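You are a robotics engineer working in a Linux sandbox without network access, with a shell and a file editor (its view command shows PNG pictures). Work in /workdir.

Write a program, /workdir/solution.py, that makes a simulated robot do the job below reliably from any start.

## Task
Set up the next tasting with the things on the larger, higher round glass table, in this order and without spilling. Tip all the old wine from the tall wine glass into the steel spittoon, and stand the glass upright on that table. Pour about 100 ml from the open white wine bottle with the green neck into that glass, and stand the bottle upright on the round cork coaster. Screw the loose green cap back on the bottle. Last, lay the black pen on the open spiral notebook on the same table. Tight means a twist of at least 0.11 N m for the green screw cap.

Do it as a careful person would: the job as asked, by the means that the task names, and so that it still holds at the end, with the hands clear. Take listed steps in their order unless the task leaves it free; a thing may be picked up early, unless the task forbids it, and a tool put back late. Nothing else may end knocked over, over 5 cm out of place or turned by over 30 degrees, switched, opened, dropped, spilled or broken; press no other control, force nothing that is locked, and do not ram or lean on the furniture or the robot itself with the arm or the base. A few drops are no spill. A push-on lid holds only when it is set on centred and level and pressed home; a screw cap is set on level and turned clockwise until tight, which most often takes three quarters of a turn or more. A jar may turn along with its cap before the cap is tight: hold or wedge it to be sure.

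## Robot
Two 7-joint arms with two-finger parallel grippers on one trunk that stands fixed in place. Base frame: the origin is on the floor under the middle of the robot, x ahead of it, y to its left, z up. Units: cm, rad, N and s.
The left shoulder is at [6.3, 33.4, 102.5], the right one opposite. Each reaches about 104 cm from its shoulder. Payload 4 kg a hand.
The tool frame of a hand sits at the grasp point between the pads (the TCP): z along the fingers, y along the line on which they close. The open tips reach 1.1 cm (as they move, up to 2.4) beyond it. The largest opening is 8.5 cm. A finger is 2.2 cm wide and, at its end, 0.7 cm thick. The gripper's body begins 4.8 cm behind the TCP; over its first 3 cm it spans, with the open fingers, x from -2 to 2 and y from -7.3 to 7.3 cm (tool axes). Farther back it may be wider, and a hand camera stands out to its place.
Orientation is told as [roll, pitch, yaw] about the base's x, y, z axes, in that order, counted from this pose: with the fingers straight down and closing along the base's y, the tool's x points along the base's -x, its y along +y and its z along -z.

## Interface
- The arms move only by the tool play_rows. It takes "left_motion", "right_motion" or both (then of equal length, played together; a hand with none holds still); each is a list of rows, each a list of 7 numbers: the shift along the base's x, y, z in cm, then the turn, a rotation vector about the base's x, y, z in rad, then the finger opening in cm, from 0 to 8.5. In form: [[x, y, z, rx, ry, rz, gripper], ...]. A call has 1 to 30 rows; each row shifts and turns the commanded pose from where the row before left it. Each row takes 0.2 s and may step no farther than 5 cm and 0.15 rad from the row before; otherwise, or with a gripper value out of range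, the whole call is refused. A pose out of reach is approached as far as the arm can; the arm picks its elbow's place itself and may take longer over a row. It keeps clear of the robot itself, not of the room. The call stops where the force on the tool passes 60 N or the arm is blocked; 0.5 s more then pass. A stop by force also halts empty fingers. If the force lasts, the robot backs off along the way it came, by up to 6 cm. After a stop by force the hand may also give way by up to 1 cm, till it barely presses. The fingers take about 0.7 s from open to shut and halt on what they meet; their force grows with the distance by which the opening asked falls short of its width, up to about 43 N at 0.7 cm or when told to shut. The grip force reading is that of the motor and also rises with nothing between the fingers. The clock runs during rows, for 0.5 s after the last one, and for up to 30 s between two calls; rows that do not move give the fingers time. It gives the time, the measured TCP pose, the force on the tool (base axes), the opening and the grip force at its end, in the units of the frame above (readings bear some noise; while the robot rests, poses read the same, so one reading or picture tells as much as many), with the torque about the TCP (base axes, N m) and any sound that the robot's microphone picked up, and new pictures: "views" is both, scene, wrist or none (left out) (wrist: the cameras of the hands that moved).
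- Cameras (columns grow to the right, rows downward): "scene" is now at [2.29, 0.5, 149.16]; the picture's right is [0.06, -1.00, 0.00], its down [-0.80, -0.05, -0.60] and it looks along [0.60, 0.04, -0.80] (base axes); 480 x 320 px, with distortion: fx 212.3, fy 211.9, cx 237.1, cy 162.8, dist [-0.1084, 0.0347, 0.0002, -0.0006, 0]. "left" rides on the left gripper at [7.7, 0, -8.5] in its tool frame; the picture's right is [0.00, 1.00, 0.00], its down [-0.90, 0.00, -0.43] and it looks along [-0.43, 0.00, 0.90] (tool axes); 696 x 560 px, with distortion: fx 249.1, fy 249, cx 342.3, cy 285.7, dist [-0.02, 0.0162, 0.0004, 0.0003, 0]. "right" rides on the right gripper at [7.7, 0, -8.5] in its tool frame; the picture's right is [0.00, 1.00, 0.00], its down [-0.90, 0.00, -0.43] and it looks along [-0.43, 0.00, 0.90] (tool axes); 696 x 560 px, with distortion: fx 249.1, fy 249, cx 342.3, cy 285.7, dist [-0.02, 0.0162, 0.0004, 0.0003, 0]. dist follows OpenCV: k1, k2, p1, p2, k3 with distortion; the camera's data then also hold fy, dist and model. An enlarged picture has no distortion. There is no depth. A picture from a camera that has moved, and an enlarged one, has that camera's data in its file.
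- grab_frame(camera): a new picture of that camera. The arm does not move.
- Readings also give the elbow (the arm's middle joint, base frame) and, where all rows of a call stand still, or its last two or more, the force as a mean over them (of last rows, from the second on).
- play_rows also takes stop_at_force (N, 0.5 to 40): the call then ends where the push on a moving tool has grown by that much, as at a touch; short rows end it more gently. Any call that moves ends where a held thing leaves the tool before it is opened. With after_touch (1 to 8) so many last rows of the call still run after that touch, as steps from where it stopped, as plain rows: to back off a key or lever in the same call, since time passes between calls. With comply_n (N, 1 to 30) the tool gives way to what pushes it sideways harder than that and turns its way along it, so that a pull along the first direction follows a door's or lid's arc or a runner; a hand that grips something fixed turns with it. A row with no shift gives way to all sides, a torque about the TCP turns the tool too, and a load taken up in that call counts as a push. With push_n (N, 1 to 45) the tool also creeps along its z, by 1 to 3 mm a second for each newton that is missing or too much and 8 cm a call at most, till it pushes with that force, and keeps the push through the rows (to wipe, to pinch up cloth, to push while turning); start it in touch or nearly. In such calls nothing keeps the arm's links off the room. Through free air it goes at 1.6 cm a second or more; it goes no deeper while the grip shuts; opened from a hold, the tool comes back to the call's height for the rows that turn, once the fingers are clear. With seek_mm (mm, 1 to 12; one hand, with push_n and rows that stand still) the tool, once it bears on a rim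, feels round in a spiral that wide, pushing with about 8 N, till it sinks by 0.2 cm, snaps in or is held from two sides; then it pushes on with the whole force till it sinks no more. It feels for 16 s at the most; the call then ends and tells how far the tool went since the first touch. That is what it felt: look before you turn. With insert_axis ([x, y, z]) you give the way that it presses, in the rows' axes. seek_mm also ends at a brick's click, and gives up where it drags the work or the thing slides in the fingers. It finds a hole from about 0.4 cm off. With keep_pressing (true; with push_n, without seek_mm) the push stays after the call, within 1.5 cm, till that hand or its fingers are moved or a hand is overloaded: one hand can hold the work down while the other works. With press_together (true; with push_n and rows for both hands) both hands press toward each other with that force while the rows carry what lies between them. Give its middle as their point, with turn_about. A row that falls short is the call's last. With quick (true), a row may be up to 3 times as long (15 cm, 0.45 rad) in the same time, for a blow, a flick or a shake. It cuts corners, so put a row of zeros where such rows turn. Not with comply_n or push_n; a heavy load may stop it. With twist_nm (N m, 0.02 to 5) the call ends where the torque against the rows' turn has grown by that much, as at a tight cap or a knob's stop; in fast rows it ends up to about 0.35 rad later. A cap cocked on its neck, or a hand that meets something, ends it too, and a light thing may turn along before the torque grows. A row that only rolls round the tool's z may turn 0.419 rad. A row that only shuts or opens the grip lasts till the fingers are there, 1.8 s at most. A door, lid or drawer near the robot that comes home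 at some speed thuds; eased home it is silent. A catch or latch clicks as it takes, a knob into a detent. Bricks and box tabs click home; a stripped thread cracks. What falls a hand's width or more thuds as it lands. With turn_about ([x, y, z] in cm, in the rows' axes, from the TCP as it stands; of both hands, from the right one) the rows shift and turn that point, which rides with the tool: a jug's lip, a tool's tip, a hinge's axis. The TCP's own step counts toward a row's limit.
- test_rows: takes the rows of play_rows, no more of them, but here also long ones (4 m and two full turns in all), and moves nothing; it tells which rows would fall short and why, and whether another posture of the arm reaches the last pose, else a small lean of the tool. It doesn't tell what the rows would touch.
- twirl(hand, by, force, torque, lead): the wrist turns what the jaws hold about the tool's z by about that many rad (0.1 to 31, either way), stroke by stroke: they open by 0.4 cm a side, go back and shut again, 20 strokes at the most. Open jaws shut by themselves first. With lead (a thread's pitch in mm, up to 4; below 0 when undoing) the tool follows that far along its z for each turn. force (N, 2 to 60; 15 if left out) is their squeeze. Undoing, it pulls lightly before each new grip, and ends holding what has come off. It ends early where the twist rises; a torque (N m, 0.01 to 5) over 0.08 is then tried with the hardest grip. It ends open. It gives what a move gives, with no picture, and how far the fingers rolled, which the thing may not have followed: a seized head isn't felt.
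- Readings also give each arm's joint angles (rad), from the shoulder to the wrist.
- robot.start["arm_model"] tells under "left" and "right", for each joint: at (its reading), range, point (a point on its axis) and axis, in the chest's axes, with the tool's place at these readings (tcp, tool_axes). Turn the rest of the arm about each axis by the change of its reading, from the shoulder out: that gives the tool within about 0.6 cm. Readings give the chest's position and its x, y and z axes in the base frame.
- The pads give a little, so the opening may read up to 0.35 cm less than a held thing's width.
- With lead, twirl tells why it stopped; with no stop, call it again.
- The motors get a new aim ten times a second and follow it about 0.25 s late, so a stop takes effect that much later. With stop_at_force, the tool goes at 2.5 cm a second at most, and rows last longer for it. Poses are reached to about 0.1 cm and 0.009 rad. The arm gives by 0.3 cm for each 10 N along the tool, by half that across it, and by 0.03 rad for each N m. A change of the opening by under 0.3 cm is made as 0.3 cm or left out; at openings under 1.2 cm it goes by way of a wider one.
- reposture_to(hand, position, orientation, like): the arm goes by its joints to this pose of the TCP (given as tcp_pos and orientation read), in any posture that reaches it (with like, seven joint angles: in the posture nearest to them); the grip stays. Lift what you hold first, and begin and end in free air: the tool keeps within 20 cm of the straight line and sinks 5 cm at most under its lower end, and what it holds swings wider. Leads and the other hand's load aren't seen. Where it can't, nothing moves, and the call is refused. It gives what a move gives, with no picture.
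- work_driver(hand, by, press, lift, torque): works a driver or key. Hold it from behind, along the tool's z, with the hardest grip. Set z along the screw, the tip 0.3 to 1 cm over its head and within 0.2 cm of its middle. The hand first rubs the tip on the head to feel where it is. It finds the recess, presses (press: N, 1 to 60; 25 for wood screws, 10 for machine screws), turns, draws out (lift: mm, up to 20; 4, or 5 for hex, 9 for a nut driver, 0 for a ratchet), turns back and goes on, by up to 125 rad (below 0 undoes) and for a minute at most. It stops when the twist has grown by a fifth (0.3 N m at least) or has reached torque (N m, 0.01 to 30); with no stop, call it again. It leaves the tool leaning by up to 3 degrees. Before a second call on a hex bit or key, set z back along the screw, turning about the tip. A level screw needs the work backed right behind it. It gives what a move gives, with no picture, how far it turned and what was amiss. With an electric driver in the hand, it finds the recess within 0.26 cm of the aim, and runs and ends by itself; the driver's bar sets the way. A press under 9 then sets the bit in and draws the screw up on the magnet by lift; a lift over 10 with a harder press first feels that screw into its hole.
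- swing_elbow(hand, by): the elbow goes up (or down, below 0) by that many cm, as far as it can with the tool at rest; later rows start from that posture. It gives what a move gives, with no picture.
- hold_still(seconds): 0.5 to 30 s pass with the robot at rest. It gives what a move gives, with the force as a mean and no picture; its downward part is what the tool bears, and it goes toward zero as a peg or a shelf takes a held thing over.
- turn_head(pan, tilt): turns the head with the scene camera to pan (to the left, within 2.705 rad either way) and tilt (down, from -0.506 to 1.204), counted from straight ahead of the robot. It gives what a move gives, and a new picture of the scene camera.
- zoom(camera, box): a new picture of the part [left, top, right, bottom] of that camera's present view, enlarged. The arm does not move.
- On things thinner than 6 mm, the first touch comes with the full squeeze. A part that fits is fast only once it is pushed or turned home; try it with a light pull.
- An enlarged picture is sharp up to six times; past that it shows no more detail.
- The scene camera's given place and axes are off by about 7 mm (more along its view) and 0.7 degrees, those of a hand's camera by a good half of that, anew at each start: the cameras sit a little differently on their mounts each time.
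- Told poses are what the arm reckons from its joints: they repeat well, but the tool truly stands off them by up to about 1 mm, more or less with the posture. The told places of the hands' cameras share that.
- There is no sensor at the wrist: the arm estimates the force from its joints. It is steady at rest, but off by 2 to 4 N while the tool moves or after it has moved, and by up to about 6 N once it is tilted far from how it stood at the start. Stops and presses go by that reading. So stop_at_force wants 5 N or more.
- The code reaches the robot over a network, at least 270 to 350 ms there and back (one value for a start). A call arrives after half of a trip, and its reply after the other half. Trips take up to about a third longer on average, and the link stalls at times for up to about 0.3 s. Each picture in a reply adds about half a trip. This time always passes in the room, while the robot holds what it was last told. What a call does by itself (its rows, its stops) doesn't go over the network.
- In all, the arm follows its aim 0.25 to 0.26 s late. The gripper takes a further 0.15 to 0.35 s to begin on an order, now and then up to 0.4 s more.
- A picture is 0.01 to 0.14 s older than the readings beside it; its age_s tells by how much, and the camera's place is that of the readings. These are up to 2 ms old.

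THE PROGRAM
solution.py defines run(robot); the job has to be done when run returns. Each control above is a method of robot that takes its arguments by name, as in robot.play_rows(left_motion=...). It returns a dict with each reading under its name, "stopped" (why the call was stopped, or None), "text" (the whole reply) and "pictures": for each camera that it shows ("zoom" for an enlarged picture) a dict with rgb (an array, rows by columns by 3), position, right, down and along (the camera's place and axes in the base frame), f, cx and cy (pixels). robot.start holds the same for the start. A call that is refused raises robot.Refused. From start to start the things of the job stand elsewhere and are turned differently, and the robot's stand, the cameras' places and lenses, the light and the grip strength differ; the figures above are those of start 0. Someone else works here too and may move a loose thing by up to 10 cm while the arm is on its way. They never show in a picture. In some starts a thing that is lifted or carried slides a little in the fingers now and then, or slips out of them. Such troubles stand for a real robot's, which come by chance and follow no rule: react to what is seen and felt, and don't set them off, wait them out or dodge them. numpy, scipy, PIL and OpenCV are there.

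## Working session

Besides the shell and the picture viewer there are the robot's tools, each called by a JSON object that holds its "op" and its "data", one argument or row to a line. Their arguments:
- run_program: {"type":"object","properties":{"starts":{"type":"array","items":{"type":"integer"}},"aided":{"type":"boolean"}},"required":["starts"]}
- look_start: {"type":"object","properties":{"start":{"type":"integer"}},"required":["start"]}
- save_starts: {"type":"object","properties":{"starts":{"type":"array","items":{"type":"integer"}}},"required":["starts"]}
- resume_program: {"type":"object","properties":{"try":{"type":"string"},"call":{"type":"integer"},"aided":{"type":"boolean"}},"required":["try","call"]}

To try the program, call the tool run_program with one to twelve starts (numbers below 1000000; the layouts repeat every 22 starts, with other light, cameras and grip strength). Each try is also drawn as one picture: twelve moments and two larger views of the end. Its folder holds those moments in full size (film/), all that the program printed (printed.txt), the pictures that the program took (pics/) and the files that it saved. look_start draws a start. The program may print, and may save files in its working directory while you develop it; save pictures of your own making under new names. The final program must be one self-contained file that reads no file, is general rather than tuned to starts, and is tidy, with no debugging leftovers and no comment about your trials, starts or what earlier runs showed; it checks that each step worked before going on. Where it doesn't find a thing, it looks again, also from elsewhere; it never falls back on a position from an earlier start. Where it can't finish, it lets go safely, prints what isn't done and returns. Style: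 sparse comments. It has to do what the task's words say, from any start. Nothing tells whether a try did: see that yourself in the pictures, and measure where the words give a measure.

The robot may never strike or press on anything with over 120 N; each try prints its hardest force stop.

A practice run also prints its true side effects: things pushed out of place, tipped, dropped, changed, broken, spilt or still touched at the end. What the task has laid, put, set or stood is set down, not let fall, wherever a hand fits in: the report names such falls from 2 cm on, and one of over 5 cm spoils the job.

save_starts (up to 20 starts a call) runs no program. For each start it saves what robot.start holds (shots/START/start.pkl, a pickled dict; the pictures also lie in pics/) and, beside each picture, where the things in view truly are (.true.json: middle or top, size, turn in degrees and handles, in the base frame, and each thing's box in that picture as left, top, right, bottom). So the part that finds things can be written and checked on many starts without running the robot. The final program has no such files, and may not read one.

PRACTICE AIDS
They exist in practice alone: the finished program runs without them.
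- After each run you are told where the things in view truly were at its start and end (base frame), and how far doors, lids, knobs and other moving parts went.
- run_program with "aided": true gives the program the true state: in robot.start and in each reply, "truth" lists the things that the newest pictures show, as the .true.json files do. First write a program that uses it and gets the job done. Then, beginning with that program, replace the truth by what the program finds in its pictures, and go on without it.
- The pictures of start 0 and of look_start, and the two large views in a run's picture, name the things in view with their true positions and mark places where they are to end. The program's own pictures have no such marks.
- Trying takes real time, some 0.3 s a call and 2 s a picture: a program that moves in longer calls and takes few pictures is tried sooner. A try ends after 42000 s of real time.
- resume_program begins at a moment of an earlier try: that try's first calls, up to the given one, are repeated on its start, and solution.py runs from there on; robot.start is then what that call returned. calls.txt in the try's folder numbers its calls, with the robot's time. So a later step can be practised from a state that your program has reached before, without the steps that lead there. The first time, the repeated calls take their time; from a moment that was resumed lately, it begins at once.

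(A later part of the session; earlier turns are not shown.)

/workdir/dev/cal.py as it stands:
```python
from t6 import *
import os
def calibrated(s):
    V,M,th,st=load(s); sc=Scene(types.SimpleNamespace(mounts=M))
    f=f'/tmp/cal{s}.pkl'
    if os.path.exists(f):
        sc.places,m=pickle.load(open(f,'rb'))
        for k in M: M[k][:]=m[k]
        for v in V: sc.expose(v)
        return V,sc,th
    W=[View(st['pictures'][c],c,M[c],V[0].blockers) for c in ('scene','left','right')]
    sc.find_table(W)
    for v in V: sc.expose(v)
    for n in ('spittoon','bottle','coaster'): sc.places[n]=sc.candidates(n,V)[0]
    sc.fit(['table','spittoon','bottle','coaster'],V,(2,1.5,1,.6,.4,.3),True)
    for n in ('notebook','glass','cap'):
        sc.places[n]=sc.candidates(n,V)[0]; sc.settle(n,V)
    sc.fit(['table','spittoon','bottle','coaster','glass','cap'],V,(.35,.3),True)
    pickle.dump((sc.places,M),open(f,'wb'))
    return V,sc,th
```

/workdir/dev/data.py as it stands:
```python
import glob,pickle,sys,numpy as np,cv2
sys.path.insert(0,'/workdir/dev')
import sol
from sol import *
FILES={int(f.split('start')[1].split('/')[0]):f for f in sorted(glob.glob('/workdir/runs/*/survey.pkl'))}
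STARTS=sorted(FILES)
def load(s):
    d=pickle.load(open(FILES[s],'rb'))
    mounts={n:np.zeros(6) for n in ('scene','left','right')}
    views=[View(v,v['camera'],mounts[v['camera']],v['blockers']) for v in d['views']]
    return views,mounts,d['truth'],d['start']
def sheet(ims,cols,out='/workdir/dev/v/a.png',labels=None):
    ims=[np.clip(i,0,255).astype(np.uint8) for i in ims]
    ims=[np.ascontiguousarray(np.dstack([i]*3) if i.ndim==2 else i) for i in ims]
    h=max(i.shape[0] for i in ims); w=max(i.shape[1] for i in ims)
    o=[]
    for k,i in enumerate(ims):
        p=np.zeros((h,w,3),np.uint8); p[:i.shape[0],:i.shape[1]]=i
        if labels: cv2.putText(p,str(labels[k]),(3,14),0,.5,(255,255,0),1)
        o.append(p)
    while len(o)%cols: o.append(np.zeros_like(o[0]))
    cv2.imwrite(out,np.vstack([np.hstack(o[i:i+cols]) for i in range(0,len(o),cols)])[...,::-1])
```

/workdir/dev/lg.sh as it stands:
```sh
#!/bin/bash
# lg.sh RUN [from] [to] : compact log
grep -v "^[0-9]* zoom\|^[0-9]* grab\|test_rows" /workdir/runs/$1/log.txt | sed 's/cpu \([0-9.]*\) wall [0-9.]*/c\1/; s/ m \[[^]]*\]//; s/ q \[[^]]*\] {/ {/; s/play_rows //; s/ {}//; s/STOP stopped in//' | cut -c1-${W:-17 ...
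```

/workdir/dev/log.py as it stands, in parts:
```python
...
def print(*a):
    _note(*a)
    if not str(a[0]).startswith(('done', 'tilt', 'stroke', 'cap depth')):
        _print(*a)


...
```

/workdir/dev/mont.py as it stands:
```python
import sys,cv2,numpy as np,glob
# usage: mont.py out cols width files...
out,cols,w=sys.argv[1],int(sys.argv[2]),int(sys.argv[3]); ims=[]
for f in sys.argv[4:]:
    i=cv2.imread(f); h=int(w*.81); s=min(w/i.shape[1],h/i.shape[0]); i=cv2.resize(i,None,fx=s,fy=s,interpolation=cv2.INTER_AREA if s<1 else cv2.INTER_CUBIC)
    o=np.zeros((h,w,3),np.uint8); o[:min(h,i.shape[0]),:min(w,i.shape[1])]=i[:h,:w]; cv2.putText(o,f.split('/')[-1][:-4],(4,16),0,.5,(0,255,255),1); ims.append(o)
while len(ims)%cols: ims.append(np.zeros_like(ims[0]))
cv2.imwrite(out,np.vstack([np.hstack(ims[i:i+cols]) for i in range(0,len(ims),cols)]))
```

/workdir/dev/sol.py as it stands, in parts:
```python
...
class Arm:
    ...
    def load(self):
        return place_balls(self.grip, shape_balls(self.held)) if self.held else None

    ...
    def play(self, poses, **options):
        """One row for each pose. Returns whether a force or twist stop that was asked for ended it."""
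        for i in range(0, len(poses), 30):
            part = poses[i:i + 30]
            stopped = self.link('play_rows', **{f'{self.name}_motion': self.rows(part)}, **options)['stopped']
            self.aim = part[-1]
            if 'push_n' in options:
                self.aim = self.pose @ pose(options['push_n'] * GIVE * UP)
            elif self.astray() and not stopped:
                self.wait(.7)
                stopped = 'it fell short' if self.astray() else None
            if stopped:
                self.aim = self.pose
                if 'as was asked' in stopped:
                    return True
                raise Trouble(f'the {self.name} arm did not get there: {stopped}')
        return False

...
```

```bash
cd /workdir; for r in runs/01[67]_start*; do echo $r; grep -h "^[0-9]* play_rows" $r/log.txt | sed 's/cpu.*wall [0-9.]* //; s/ o \[[^]]*\]//; s/ m \[[^]]*\]//; s/ q \[.*//; s/play_rows //' | awk '/g 7\.[0-2]/' | cut -c1-100; done
```

```text
runs/016_start45
21 t 50.0 left rows 1 p [40.88,13.49,77.93] f [6.2,-1.1,-1.0] g 7.17
22 t 51.7 left rows 4 p [40.45,13.93,79.42] f [5.4,-1.3,-11.3] g 7.17
27 t 57.7 left rows 13 p [55.54,1.86,80.95] f [4.8,-1.6,-10.1] g 7.17
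29 t 62.0 left rows 19 p [55.57,1.92,78.49] f [6.4,-2.1,-5.6] g 7.17
runs/016_start46
21 t 50.7 left rows 1 p [54.86,17.55,78.09] f [1.9,1.2,2.7] g 7.15
22 t 52.4 left rows 4 p [54.5,18.04,79.52] f [1.7,-0.5,-8.9] g 7.15
27 t 58.7 left rows 12 p [53.31,1.93,81.17] f [1.1,1.7,-8.4] g 7.15
29 t 63.0 left rows 19 p [53.38,1.9,78.67] f [0.9,1.8,-3.4] g 7.15
runs/016_start51
21 t 51.2 left rows 1 p [45.74,17.69,77.91] f [-1.0,-2.7,0.6] g 7.07
22 t 52.9 left rows 4 p [45.31,18.09,79.39] f [-0.7,-4.3,-8.1] g 7.07
27 t 59.4 left rows 14 p [40.98,5.08,80.91] f [-0.6,-0.9,-6.9] g 7.07
30 t 64.2 left rows 19 p [41.03,5.11,78.52] f [-0.6,-2.2,-2.6] g 7.07
runs/016_start58
21 t 50.2 left rows 1 p [54.74,13.6,78.03] f [-2.2,2.2,-3.2] g 7.18
22 t 51.8 left rows 4 p [54.46,14.15,79.47] f [-3.6,1.5,-13.5] g 7.18
27 t 57.9 left rows 13 p [50.9,-4.25,81.17] f [-2.9,0.5,-14.3] g 7.18
30 t 62.5 left rows 19 p [50.88,-4.26,78.62] f [-4.7,0.0,-9.5] g 7.18
runs/016_start63
38 t 72.0 left rows 1 p [37.67,10.11,78.06] f [-1.2,-1.7,1.6] g 7.18
39 t 73.6 left rows 4 p [37.25,10.65,79.49] f [-0.7,-0.5,-9.0] g 7.18
44 t 79.5 left rows 13 p [53.14,-6.69,81.2] f [-2.5,0.6,-9.5] g 7.18
46 t 83.6 left rows 19 p [53.15,-6.68,78.66] f [-2.3,-1.5,-5.8] g 7.18
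runs/016_start64
21 t 51.0 left rows 1 p [42.97,18.46,78.01] f [-2.6,-2.1,2.0] g 7.11
22 t 52.6 left rows 4 p [42.77,19.07,79.45] f [0.8,-2.2,-8.7] g 7.11
27 t 59.6 left rows 15 p [36.58,-3.45,81.09] f [-0.6,-1.3,-8.9] g 7.11
30 t 64.5 left rows 19 p [36.61,-3.39,78.6] f [0.4,-1.4,-5.9] g 7.11
runs/016_start65
21 t 50.7 left rows 1 p [52.57,22.85,77.97] f [2.2,2.7,2.1] g 7.16
22 t 52.4 left rows 4 p [52.2,23.34,79.37] f [1.6,1.9,-9.5] g 7.16
27 t 58.7 left rows 13 p [48.81,8.92,80.97] f [1.1,-0.6,-6.4] g 7.16
30 t 63.5 left rows 19 p [48.82,8.99,78.54] f [1.3,0.0,-5.1] g 7.16
runs/017_start45
22 t 51.6 left rows 1 p [40.97,13.16,77.95] f [6.6,-2.3,-2.0] g 7.17
23 t 53.3 left rows 4 p [40.58,13.66,79.44] f [6.8,-1.3,-12.3] g 7.17
28 t 59.7 left rows 13 p [55.53,2.05,81.01] f [6.5,-1.5,-11.8] g 7.17
30 t 63.9 left rows 19 p [55.56,2.08,78.49] f [5.4,-2.4,-6.3] g 7.17
runs/017_start46
22 t 52.7 left rows 1 p [54.85,18.0,77.92] f [0.3,0.0,1.6] g 7.15
23 t 54.5 left rows 4 p [54.62,18.6,79.35] f [0.9,0.2,-10.7] g 7.15
28 t 60.8 left rows 12 p [53.46,2.04,81.01] f [0.8,5.5,2.9] g 7.2
34 t 66.8 left rows 6 p [53.13,-1.42,81.06] f [2.8,4.8,4.9] g 7.2
40 t 72.2 left rows 4 p [52.66,-4.98,81.05] f [2.0,5.4,4.6] g 7.2
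42 t 74.4 left rows 19 p [52.61,-5.06,81.04] f [1.4,4.0,2.6] g 7.2
43 t 75.9 left rows 19 p [52.63,-5.01,81.04] f [2.3,3.8,3.0] g 7.2
57 t 94.7 left rows 1 p [51.3,0.69,78.0] f [0.5,2.0,-0.6] g 7.0
58 t 96.5 left rows 4 p [50.71,0.89,79.45] f [1.6,0.6,-9.7] g 7.0
63 t 104.6 left rows 20 p [52.57,-8.91,81.06] f [1.0,0.1,-7.3] g 7.0
65 t 108.7 left rows 19 p [52.59,-8.95,78.7] f [1.1,0.8,-2.0] g 7.0
runs/017_start47
22 t 52.0 left rows 1 p [57.28,12.43,78.07] f [-2.0,-2.4,-0.9] g 7.0
23 t 54.5 left rows 4 p [57.14,12.92,79.47] f [0.7,-1.5,-11.8] g 7.0
runs/017_start51
22 t 52.4 left rows 1 p [45.74,17.38,78.01] f [1.6,-2.9,4.1] g 7.07
23 t 54.1 left rows 4 p [45.31,17.79,79.48] f [-2.0,-1.6,-7.9] g 7.07
28 t 60.4 left rows 11 p [40.9,5.07,81.1] f [-1.0,-2.3,-6.8] g 7.07
31 t 65.4 left rows 19 p [40.9,5.04,78.6] f [-1.2,-3.3,-3.4] g 7.07
runs/017_start58
22 t 50.9 left rows 1 p [54.82,13.3,77.95] f [-3.6,1.7,-2.8] g 7.18
23 t 52.5 left rows 4 p [54.62,13.9,79.36] f [-3.0,0.5,-15.1] g 7.18
28 t 58.5 left rows 12 p [50.96,-4.26,80.95] f [-1.4,0.9,-13.1] g 7.18
31 t 63.0 left rows 19 p [50.89,-4.22,78.53] f [-3.7,-0.2,-8.1] g 7.18
runs/017_start63
40 t 74.3 left rows 1 p [37.73,9.83,77.98] f [-2.3,-2.6,1.7] g 7.18
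41 t 76.0 left rows 4 p [37.32,10.26,79.41] f [-0.9,-2.2,-8.4] g 7.18
46 t 82.7 left rows 16 p [53.27,-7.11,80.97] f [-0.6,-0.6,-9.0] g 7.18
48 t 86.6 left rows 19 p [53.26,-7.07,78.57] f [-2.1,-0.2,-6.5] g 7.18
runs/017_start64
22 t 52.8 left rows 1 p [42.99,18.38,78.04] f [-1.1,-1.4,1.4] g 7.11
23 t 54.4 left rows 4 p [42.74,19.0,79.45] f [-0.6,-3.1,-10.5] g 7.11
28 t 61.5 left rows 15 p [36.56,-3.4,81.09] f [0.8,-2.1,-8.9] g 7.11
31 t 66.3 left rows 19 p [36.63,-3.43,78.65] f [0.0,-1.2,-5.8] g 7.11
runs/017_start65
22 t 51.9 left rows 1 p [52.66,22.55,77.95] f [3.3,1.8,2.3] g 7.16
23 t 53.6 left rows 4 p [52.29,23.0,79.33] f [1.8,-0.9,-8.1] g 7.16
28 t 60.0 left rows 13 p [48.71,8.97,80.97] f [0.9,0.3,-8.4] g 7.16
31 t 64.7 left rows 19 p [48.78,8.95,78.54] f [1.7,-0.6,-5.5] g 7.16
```

```bash
cd /workdir; W=150 dev/lg.sh 017_start47 12 26; grep -h "stroke\|cap depth" runs/017*/log.txt | cut -c1-80; echo; W=200 dev/lg.sh 017_start63 | grep "^#" | grep -v "watch" | cut -c1-140
```

```text
# begin left the bottle 0
# inspect bottle moved [0.21, 0.0, 0.0] support [0.71, 84.0] err [0.35, -0.02]
21 c0.1 t 50.1 left rows 10 p [57.37,12.46,78.06] o [2.84,1.57,-1.56] f [0.4,-1.6,-1.3] g 8.5
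22 c0.0 t 52.0 left rows 1 p [57.28,12.43,78.07] o [2.69,1.57,-1.71] f [-2.0,-2.4,-0.9] g 7.0
23 c0.0 t 54.5 left rows 4 p [57.14,12.92,79.47] o [2.74,1.57,-1.66] f [0.7,-1.5,-11.8] g 7.0
# watch lost set() err {'glass': [0.07, -0.06], 'spittoon': [0.1, -0.1], 'coaster': [0.12, -0.08], 'pen': [-0.57, 0.69], 'cap': [10.53, -35.89]}
28 c0.0 t 60.3 left rows 11 p [46.13,5.0,81.19] o [2.46,1.57,-1.94] f [0.0,-1.8,-11.7] g 6.96
# begin left a place for the bottle 0
31 c0.0 t 64.9 left rows 19 p [46.17,5.0,78.75] o [2.06,1.57,-2.34] f [-0.2,-2.3,-9.0] g 6.96 {'stop_at_force': 7}  row 13 (left hand): the force on t
32 c0.0 t 66.3 left rows 1 p [46.08,4.98,78.77] o [2.85,1.56,-1.56] f [-0.4,-2.3,-2.4] g 8.5
33 c0.0 t 68.4 left rows 6 p [43.38,13.58,78.78] o [2.92,1.57,-1.48] f [0.7,-2.0,-1.6] g 8.5
# inspect bottle moved [-0.1, -0.02, 0.0] support [0.71, 136.0] err [0.08, -0.08]
# done stand_bottle 68.4
# watch lost {'pen'} err {'glass': [0.07, -0.06], 'spittoon': [0.1, -0.1], 'bottle': [0.08, -0.08], 'coaster': [0.05, -0.13], 'pen': [-0.57, 0.69], 'c
40 c0.8 t 75.6 left rows 11 p [47.06,31.12,106.48] o [-1.39,1.28,0.85] f [0.2,-1.7,-0.3] g 5.25
# cap depth 0.976052792820667 [-1.9  0.5  8.8]
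# stroke 340 z 98.82 like 0.96 m 0.02
# stroke 420 z 98.67 like 0.30 m 0.24
# cap depth 1.0536024308538146 [-0.8  1.6  7.2]
# stroke 340 z 98.85 like 0.98 m -0.06
# stroke 420 z 98.75 like 0.02 m 0.06
# cap depth 1.228679503540448 [-0.8  0.2  5.7]
# stroke 340 z 98.76 like 0.95 m -0.13
# stroke 420 z 98.73 like 0.20 m 0.05
# cap depth 1.044276088188525 [ 0.2 -0.2 10. ]
# stroke 340 z 98.96 like 0.90 m 0.05
# stroke 420 z 98.93 like 0.25 m 0.18
# cap depth 1.0648024619818273 [0.3 1.6 8.1]
# stroke 340 z 98.80 like 0.95 m 0.13
# stroke 420 z 98.76 like 0.03 m 0.38
# cap depth 1.0262002012116511 [-1.2  1.   5.6]
# stroke 340 z 98.57 like 0.97 m 0.28
# stroke 420 z 98.52 like 0.05 m 0.29
# cap depth 1.0820365229116788 [-0.3  0.7 10.3]
# stroke 332 z 99.02 like 0.93 m 0.02
# stroke 412 z 99.00 like 0.14 m 0.2
# cap depth 1.055594795714697 [-2.2  0.3  5.9]
# stroke 340 z 98.90 like 0.96 m 0.11
# stroke 420 z 98.82 like 0.15 m 0.45

# done survey 19.2
# begin right the spittoon 0
# inspect spittoon moved [0.01, -0.25, 0.32] support [0.72, 165.0] err [-0.15, -0.09]
# begin right a place for the spittoon 46
# inspect spittoon moved [0.52, -0.06, 0.26] support [0.77, 161.0] err [-0.03, -0.04]
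# done clear_coaster 48.5
# begin left the bottle 1
# inspect bottle moved [-0.03, -0.03, 0.0] support [0.7, 82.0] err [-0.08, 0.13]
# begin left a place for the bottle 27
# inspect bottle moved [0.0, -0.04, 0.0] support [0.77, 84.0] err [-0.15, 0.1]
# done stand_bottle 90.1
# begin left the cap 21
# inspect cap moved [-0.03, -0.05, 0.0] support [0.96, 56.0] err [10.37, -35.69]
# begin left the neck of the bottle 167
# held err [-0.03, 0.12]
# in_hand cap True [[0.005, 0.079, 0.064], [-0.0, 0.0, -0.0]]
# inspect bottle moved [0.14, 0.04, 0.0] support [0.69, 52.0] err [-0.0, 0.14]
# cap depth 1.0262002012116511 [-1.2  1.   5.6]
# done set_cap_on 137.4
# stroke 340 z 98.57 like 0.97 m 0.28
# stroke 420 z 98.52 like 0.05 m 0.29
# done screw_cap 168.7
# begin left the pen 204
# inspect pen moved [-0.03, -0.03, 0.0] support [0.84, 44.0] err [-0.57, 0.61]
# begin left the notebook 7
# inspect notebook moved [-0.02, 0.08, 0.0] support [1.0, 69.0] err None
# inspect pen moved [0.15, -0.24, 0.0] support [0.86, 28.0] err [-0.78, -0.36]
# done lay_pen 213.0
# begin right the spittoon 0
# inspect spittoon moved [0.52, -0.22, 0.01] support [0.76, 158.0] err [0.02, 0.09]
# begin right a place for the spittoon 66
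# inspect spittoon moved [0.44, -0.16, 0.26] support [0.81, 140.0] err [-0.09, -0.05]
# trouble return_spittoon 236.4 the spittoon is not back in its place
# begin right the spittoon 0
# inspect spittoon moved [0.04, -0.01, 0.05] support [0.79, 140.0] err [-0.09, -0.05]
# begin right a place for the spittoon 66
# inspect spittoon moved [0.31, -0.14, 0.28] support [0.8, 139.0] err [-0.1, -0.04]
# trouble return_spittoon 256.3 the spittoon is not back in its place
# begin right the spittoon 0
# inspect spittoon moved [0.03, 0.02, 0.05] support [0.79, 140.0] err [-0.09, -0.02]
# begin right a place for the spittoon 66
# inspect spittoon moved [0.43, -0.17, 0.29] support [0.8, 142.0] err [-0.03, 0.02]
# trouble return_spittoon 277.7 the spittoon is not back in its place
# begin right the spittoon 0
# inspect spittoon moved [0.01, -0.02, 0.03] support [0.79, 142.0] err [-0.03, 0.0]
# begin right a place for the spittoon 66
# inspect spittoon moved [0.38, -0.14, 0.26] support [0.79, 143.0] err [-0.07, 0.03]
# trouble return_spittoon 299.1 the spittoon is not back in its place
# done return_spittoon 299.1
# Stopped because the spittoon is not back in its place. Not done: seeing that the spittoon is in its place; taking the hands away.
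```

View /workdir/runs/017_start46/film/03_61s.png

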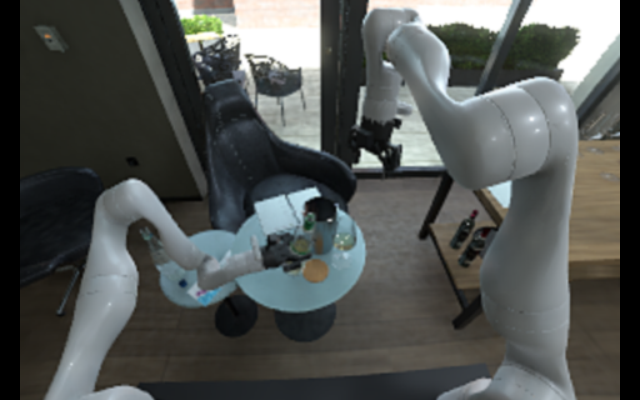

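```bash
cd /workdir; cat dev/pic.py; cat dev/fake.py; ls runs/017_start46/pics | head -50; ls runs/015_start44/pics | head -80 | tr '\n' ' '
```

```text
from data import *
import json
def pic(run,name,camera='left',mount=None):
    b=f'/workdir/runs/{run}/pics/{name}'; j=json.load(open(b+'.json'))
    rgb=cv2.imread(b+'.png')[...,::-1].copy()
    j=j.get('camera',j) if isinstance(j.get('camera'),dict) else j
    p=dict(j,rgb=rgb)
    v=View(p,camera,np.zeros(6) if mount is None else mount,np.array([[0,0,-99.,0]])); v.table_colour=TABLE_COLOUR
    return v
def overlay(v,name,place,im=None,k=1,col=(255,0,0)):
    im=cv2.resize(v.rgb.astype(np.uint8),None,fx=k,fy=k) if im is None else im
    for part in outline(name,carry(np.linalg.inv(place),v.position)):
        if len(part[1]):
            for u in v.project(carry(place,part[1])): cv2.circle(im,(int((u[0]+.5)*k),int((u[1]+.5)*k)),1,col,-1)
    return im
# kinematic stand-in for the robot: tests planning only
from cal import *
import traceback
class Fake:
    class Refused(Exception): pass
    def __init__(s,start): s.start=start; s.r={k:v for k,v in start.items()}; s.job=None; s.calls=0; s.width=None
    def setq(s,h,q):
        m=s.job.arms[h].posture_pose(q); s.r=dict(s.r); s.r[h+'_tcp_pos']=m[:3,3]; s.r[h+'_orientation']=euler(m[:3,:3]); s.r[h+'_joint angles']=q
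        s.r[h+" joints allow a turn about the tool's z of"]=[3.1-q[6],q[6]+3.1]
    def keys(s,h,rows):
        m=s.job.arms[h].aim; K=[m]
        for r in rows: m=pose(m[:3,3]+r[:3],Rotation.from_rotvec(r[3:6]).as_matrix()@m[:3,:3]); K.append(m)
        return K
    def play_rows(s,left_motion=None,right_motion=None,stop_at_force=None,**k):
        h='left' if left_motion else 'right'; rows=left_motion or right_motion; a=s.job.arms[h]; s.calls+=1
        assert len(rows)<=30 and all(np.linalg.norm(r[:3])<=5 and np.linalg.norm(r[3:6])<=(.419 if abs(unit(np.array(r[3:6])+1e-12)@a.aim[:3,2])>.999 else .15)+1e-6 for r in rows),rows
        K=s.keys(h,rows); stopped=None
        if stop_at_force and a.held:
            z={'glass':66,'bottle':66.6,'cap':97.0,'spittoon':66}[a.held]
            z-=.7*(a.held=='cap'); n=[i for i,m in enumerate(K) if (m@a.grip)[2,3]<z]
            if n: K=K[:n[0]+1]; stopped='as was asked'
        q,e=a.linkage.follow(a.joints,[trace(K+[K[-1]])]); s.setq(h,q[0,-1])
        if e.max()>.01: print('   !! lag',e.max().round(3))
        s.r[h+'_finger_gap']=rows[-1][6] or (a.width if a.held else s.width); s.r['time_s']+=.2*len(rows)+.85; s.r['stopped']=stopped
        return s.r
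    def test_rows(s,**k): return {'text':'every row is in reach'}
    def hold_still(s,seconds): return s.r
    def reposture_to(s,hand,position,orientation,like): s.calls+=1; d=np.abs(s.job.arms[hand].joints-like).max(); s.setq(hand,np.array(like)); s.r['stopped']=None; s.r['time_s']+=.85+d/.33; return s.r
def mock(s,verbose=True,edit=None):
    V,sc,th=calibrated(s); st=load(s)[3]; f=Fake(st); job=f.job=Tasting(f); S=job.scene
    S.places=dict(sc.places); t=th['black ballpoint pen']; S.places['pen']=pose(at(t['centre'],66),turn(UP,t['yaw']+90))
    if sc.ink(V)<0: S.places['notebook']=rolled(S.places['notebook'],180)
    if edit: edit(S)
    S.watch=S.overview=lambda *a:[]; S.inspect=lambda *a,**k:[]; S.in_hand=S.confirm=S.find=lambda *a:True; S.close_up=lambda *a:[]
    job.side_view=lambda:None
    def dose(arm,tilted): arm.move(*[tilted(t) for t in (80,92)]); job.poured=100; f.tp=f.r['time_s']
    job.dose=dose; cnt=[0]; L=np.random.rand(40,40)
    def label(): cnt[0]+=1; return L if cnt[0]<4 else np.random.rand(40,40)
    job.label=label
    take=job.take
    def take2(arm,name,*a,**k): f.width=GRASPS[name][1]; return take(arm,name,*a,**k)
    job.take=take2
    begin=job.planner.begin; log=[]
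    def begin2(arm,options,what,*a,**k):
        t0=time.process_time(); o=begin(arm,options,what,*a,**k); log.append(f'{what.split()[-1][:3]}{arm.name[0].upper()}:{o.cost:.0f}'+('' if a or 'place' in what or what in('the glass','the spittoon') else '*')); return o
    job.planner.begin=begin2
    job.views_from_above(0); t0=time.process_time(); f.tp=0
    sol.print=lambda *a:log.append('\n    '+' '.join(map(str,a))) if a[0]=='trouble' else None
    for step,_ in job.steps()[1:]:
        r=job.attempt(step,2)
        if r: log.append(f'\n    FAIL {step.__name__}: {r}'); break
    g=S.places.get('glass')
    print(s,f'{time.process_time()-t0:.0f}s calls {f.calls} t{f.tp:.0f}+{f.r["time_s"]-f.tp:.0f}',(g[:2,3]-S.spot('table')[:2]).round() if g is not None else '',' '.join(log),flush=True)
    return job
if __name__=='__main__':
    for s in [int(a) for a in sys.argv[1:]] or STARTS: mock(s)
000_left.json
000_left.png
000_right.json
000_right.png
000_scene.json
000_scene.png
001_zoom.json
001_zoom.png
002_zoom.json
002_zoom.png
003_zoom.json
003_zoom.png
010_zoom.json
010_zoom.png
011_zoom.json
011_zoom.png
012_zoom.json
012_zoom.png
013_zoom.json
013_zoom.png
015_zoom.json
015_zoom.png
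016_zoom.json
016_zoom.png
024_zoom.json
024_zoom.png
025_zoom.json
025_zoom.png
030_zoom.json
030_zoom.png
031_left.json
031_left.png
032_zoom.json
032_zoom.png
036_zoom.json
036_zoom.png
038_zoom.json
038_zoom.png
039_left.json
039_left.png
040_zoom.json
040_zoom.png
044_zoom.json
044_zoom.png
045_zoom.json
045_zoom.png
046_left.json
046_left.png
047_zoom.json
047_zoom.pngls: cannot access 'runs/015_start44/pics': No such file or directory
```

```bash
cd /workdir; P=runs/017_start46/pics; python3 dev/mont.py dev/v/a.png 4 420 $P/030_zoom.png $P/031_left.png $P/032_zoom.png $P/036_zoom.png $P/038_zoom.png $P/039_left.png $P/040_zoom.png $P/044_zoom.png; python3 -c "
import json
for n in ('036_zoom','038_zoom','039_left','040_zoom'):
    j=json.load(open('$P/'+n+'.json')); print(n,{k:v for k,v in j.items() if k in('position','f')})"; grep -n "^2[38] \|^34 " runs/017_start46/log.txt | cut -c1-260
```

```text
036_zoom {'position': [3.08, -0.51, 150.3], 'f': 1185.4}
038_zoom {'position': [3.08, -0.51, 150.3], 'f': 495.7}
039_left {'position': [50.86, 10.05, 88.87], 'f': 249.1}
040_zoom {'position': [60.69, -22.43, 119.54], 'f': 375.4}
28:23 play_rows cpu 0.0 wall 4.6 t 54.5 left rows 4 p [54.62,18.6,79.35] o [-0.71,1.57,1.17] f [0.9,0.2,-10.7] m [-0.19,0.12,-0.43] g 7.15 q [-0.48,1.38,-0.15,1.74,1.72,-1.42,-0.04] {}
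34:28 play_rows cpu 0.0 wall 16.5 t 60.8 left rows 12 p [53.46,2.04,81.01] o [-0.53,1.54,1.35] f [0.8,5.5,2.9] m [0.66,0.41,-0.35] g 7.2 q [-0.22,1.37,-0.34,1.9,1.36,-1.24,0.2] {}
43:34 play_rows cpu 0.0 wall 7.4 t 66.8 left rows 6 p [53.13,-1.42,81.06] o [-1.01,1.54,1.29] f [2.8,4.8,4.9] m [0.82,0.19,-0.47] g 7.2 q [-0.08,1.54,-0.54,2.15,0.72,-1.54,0.77] {}
```

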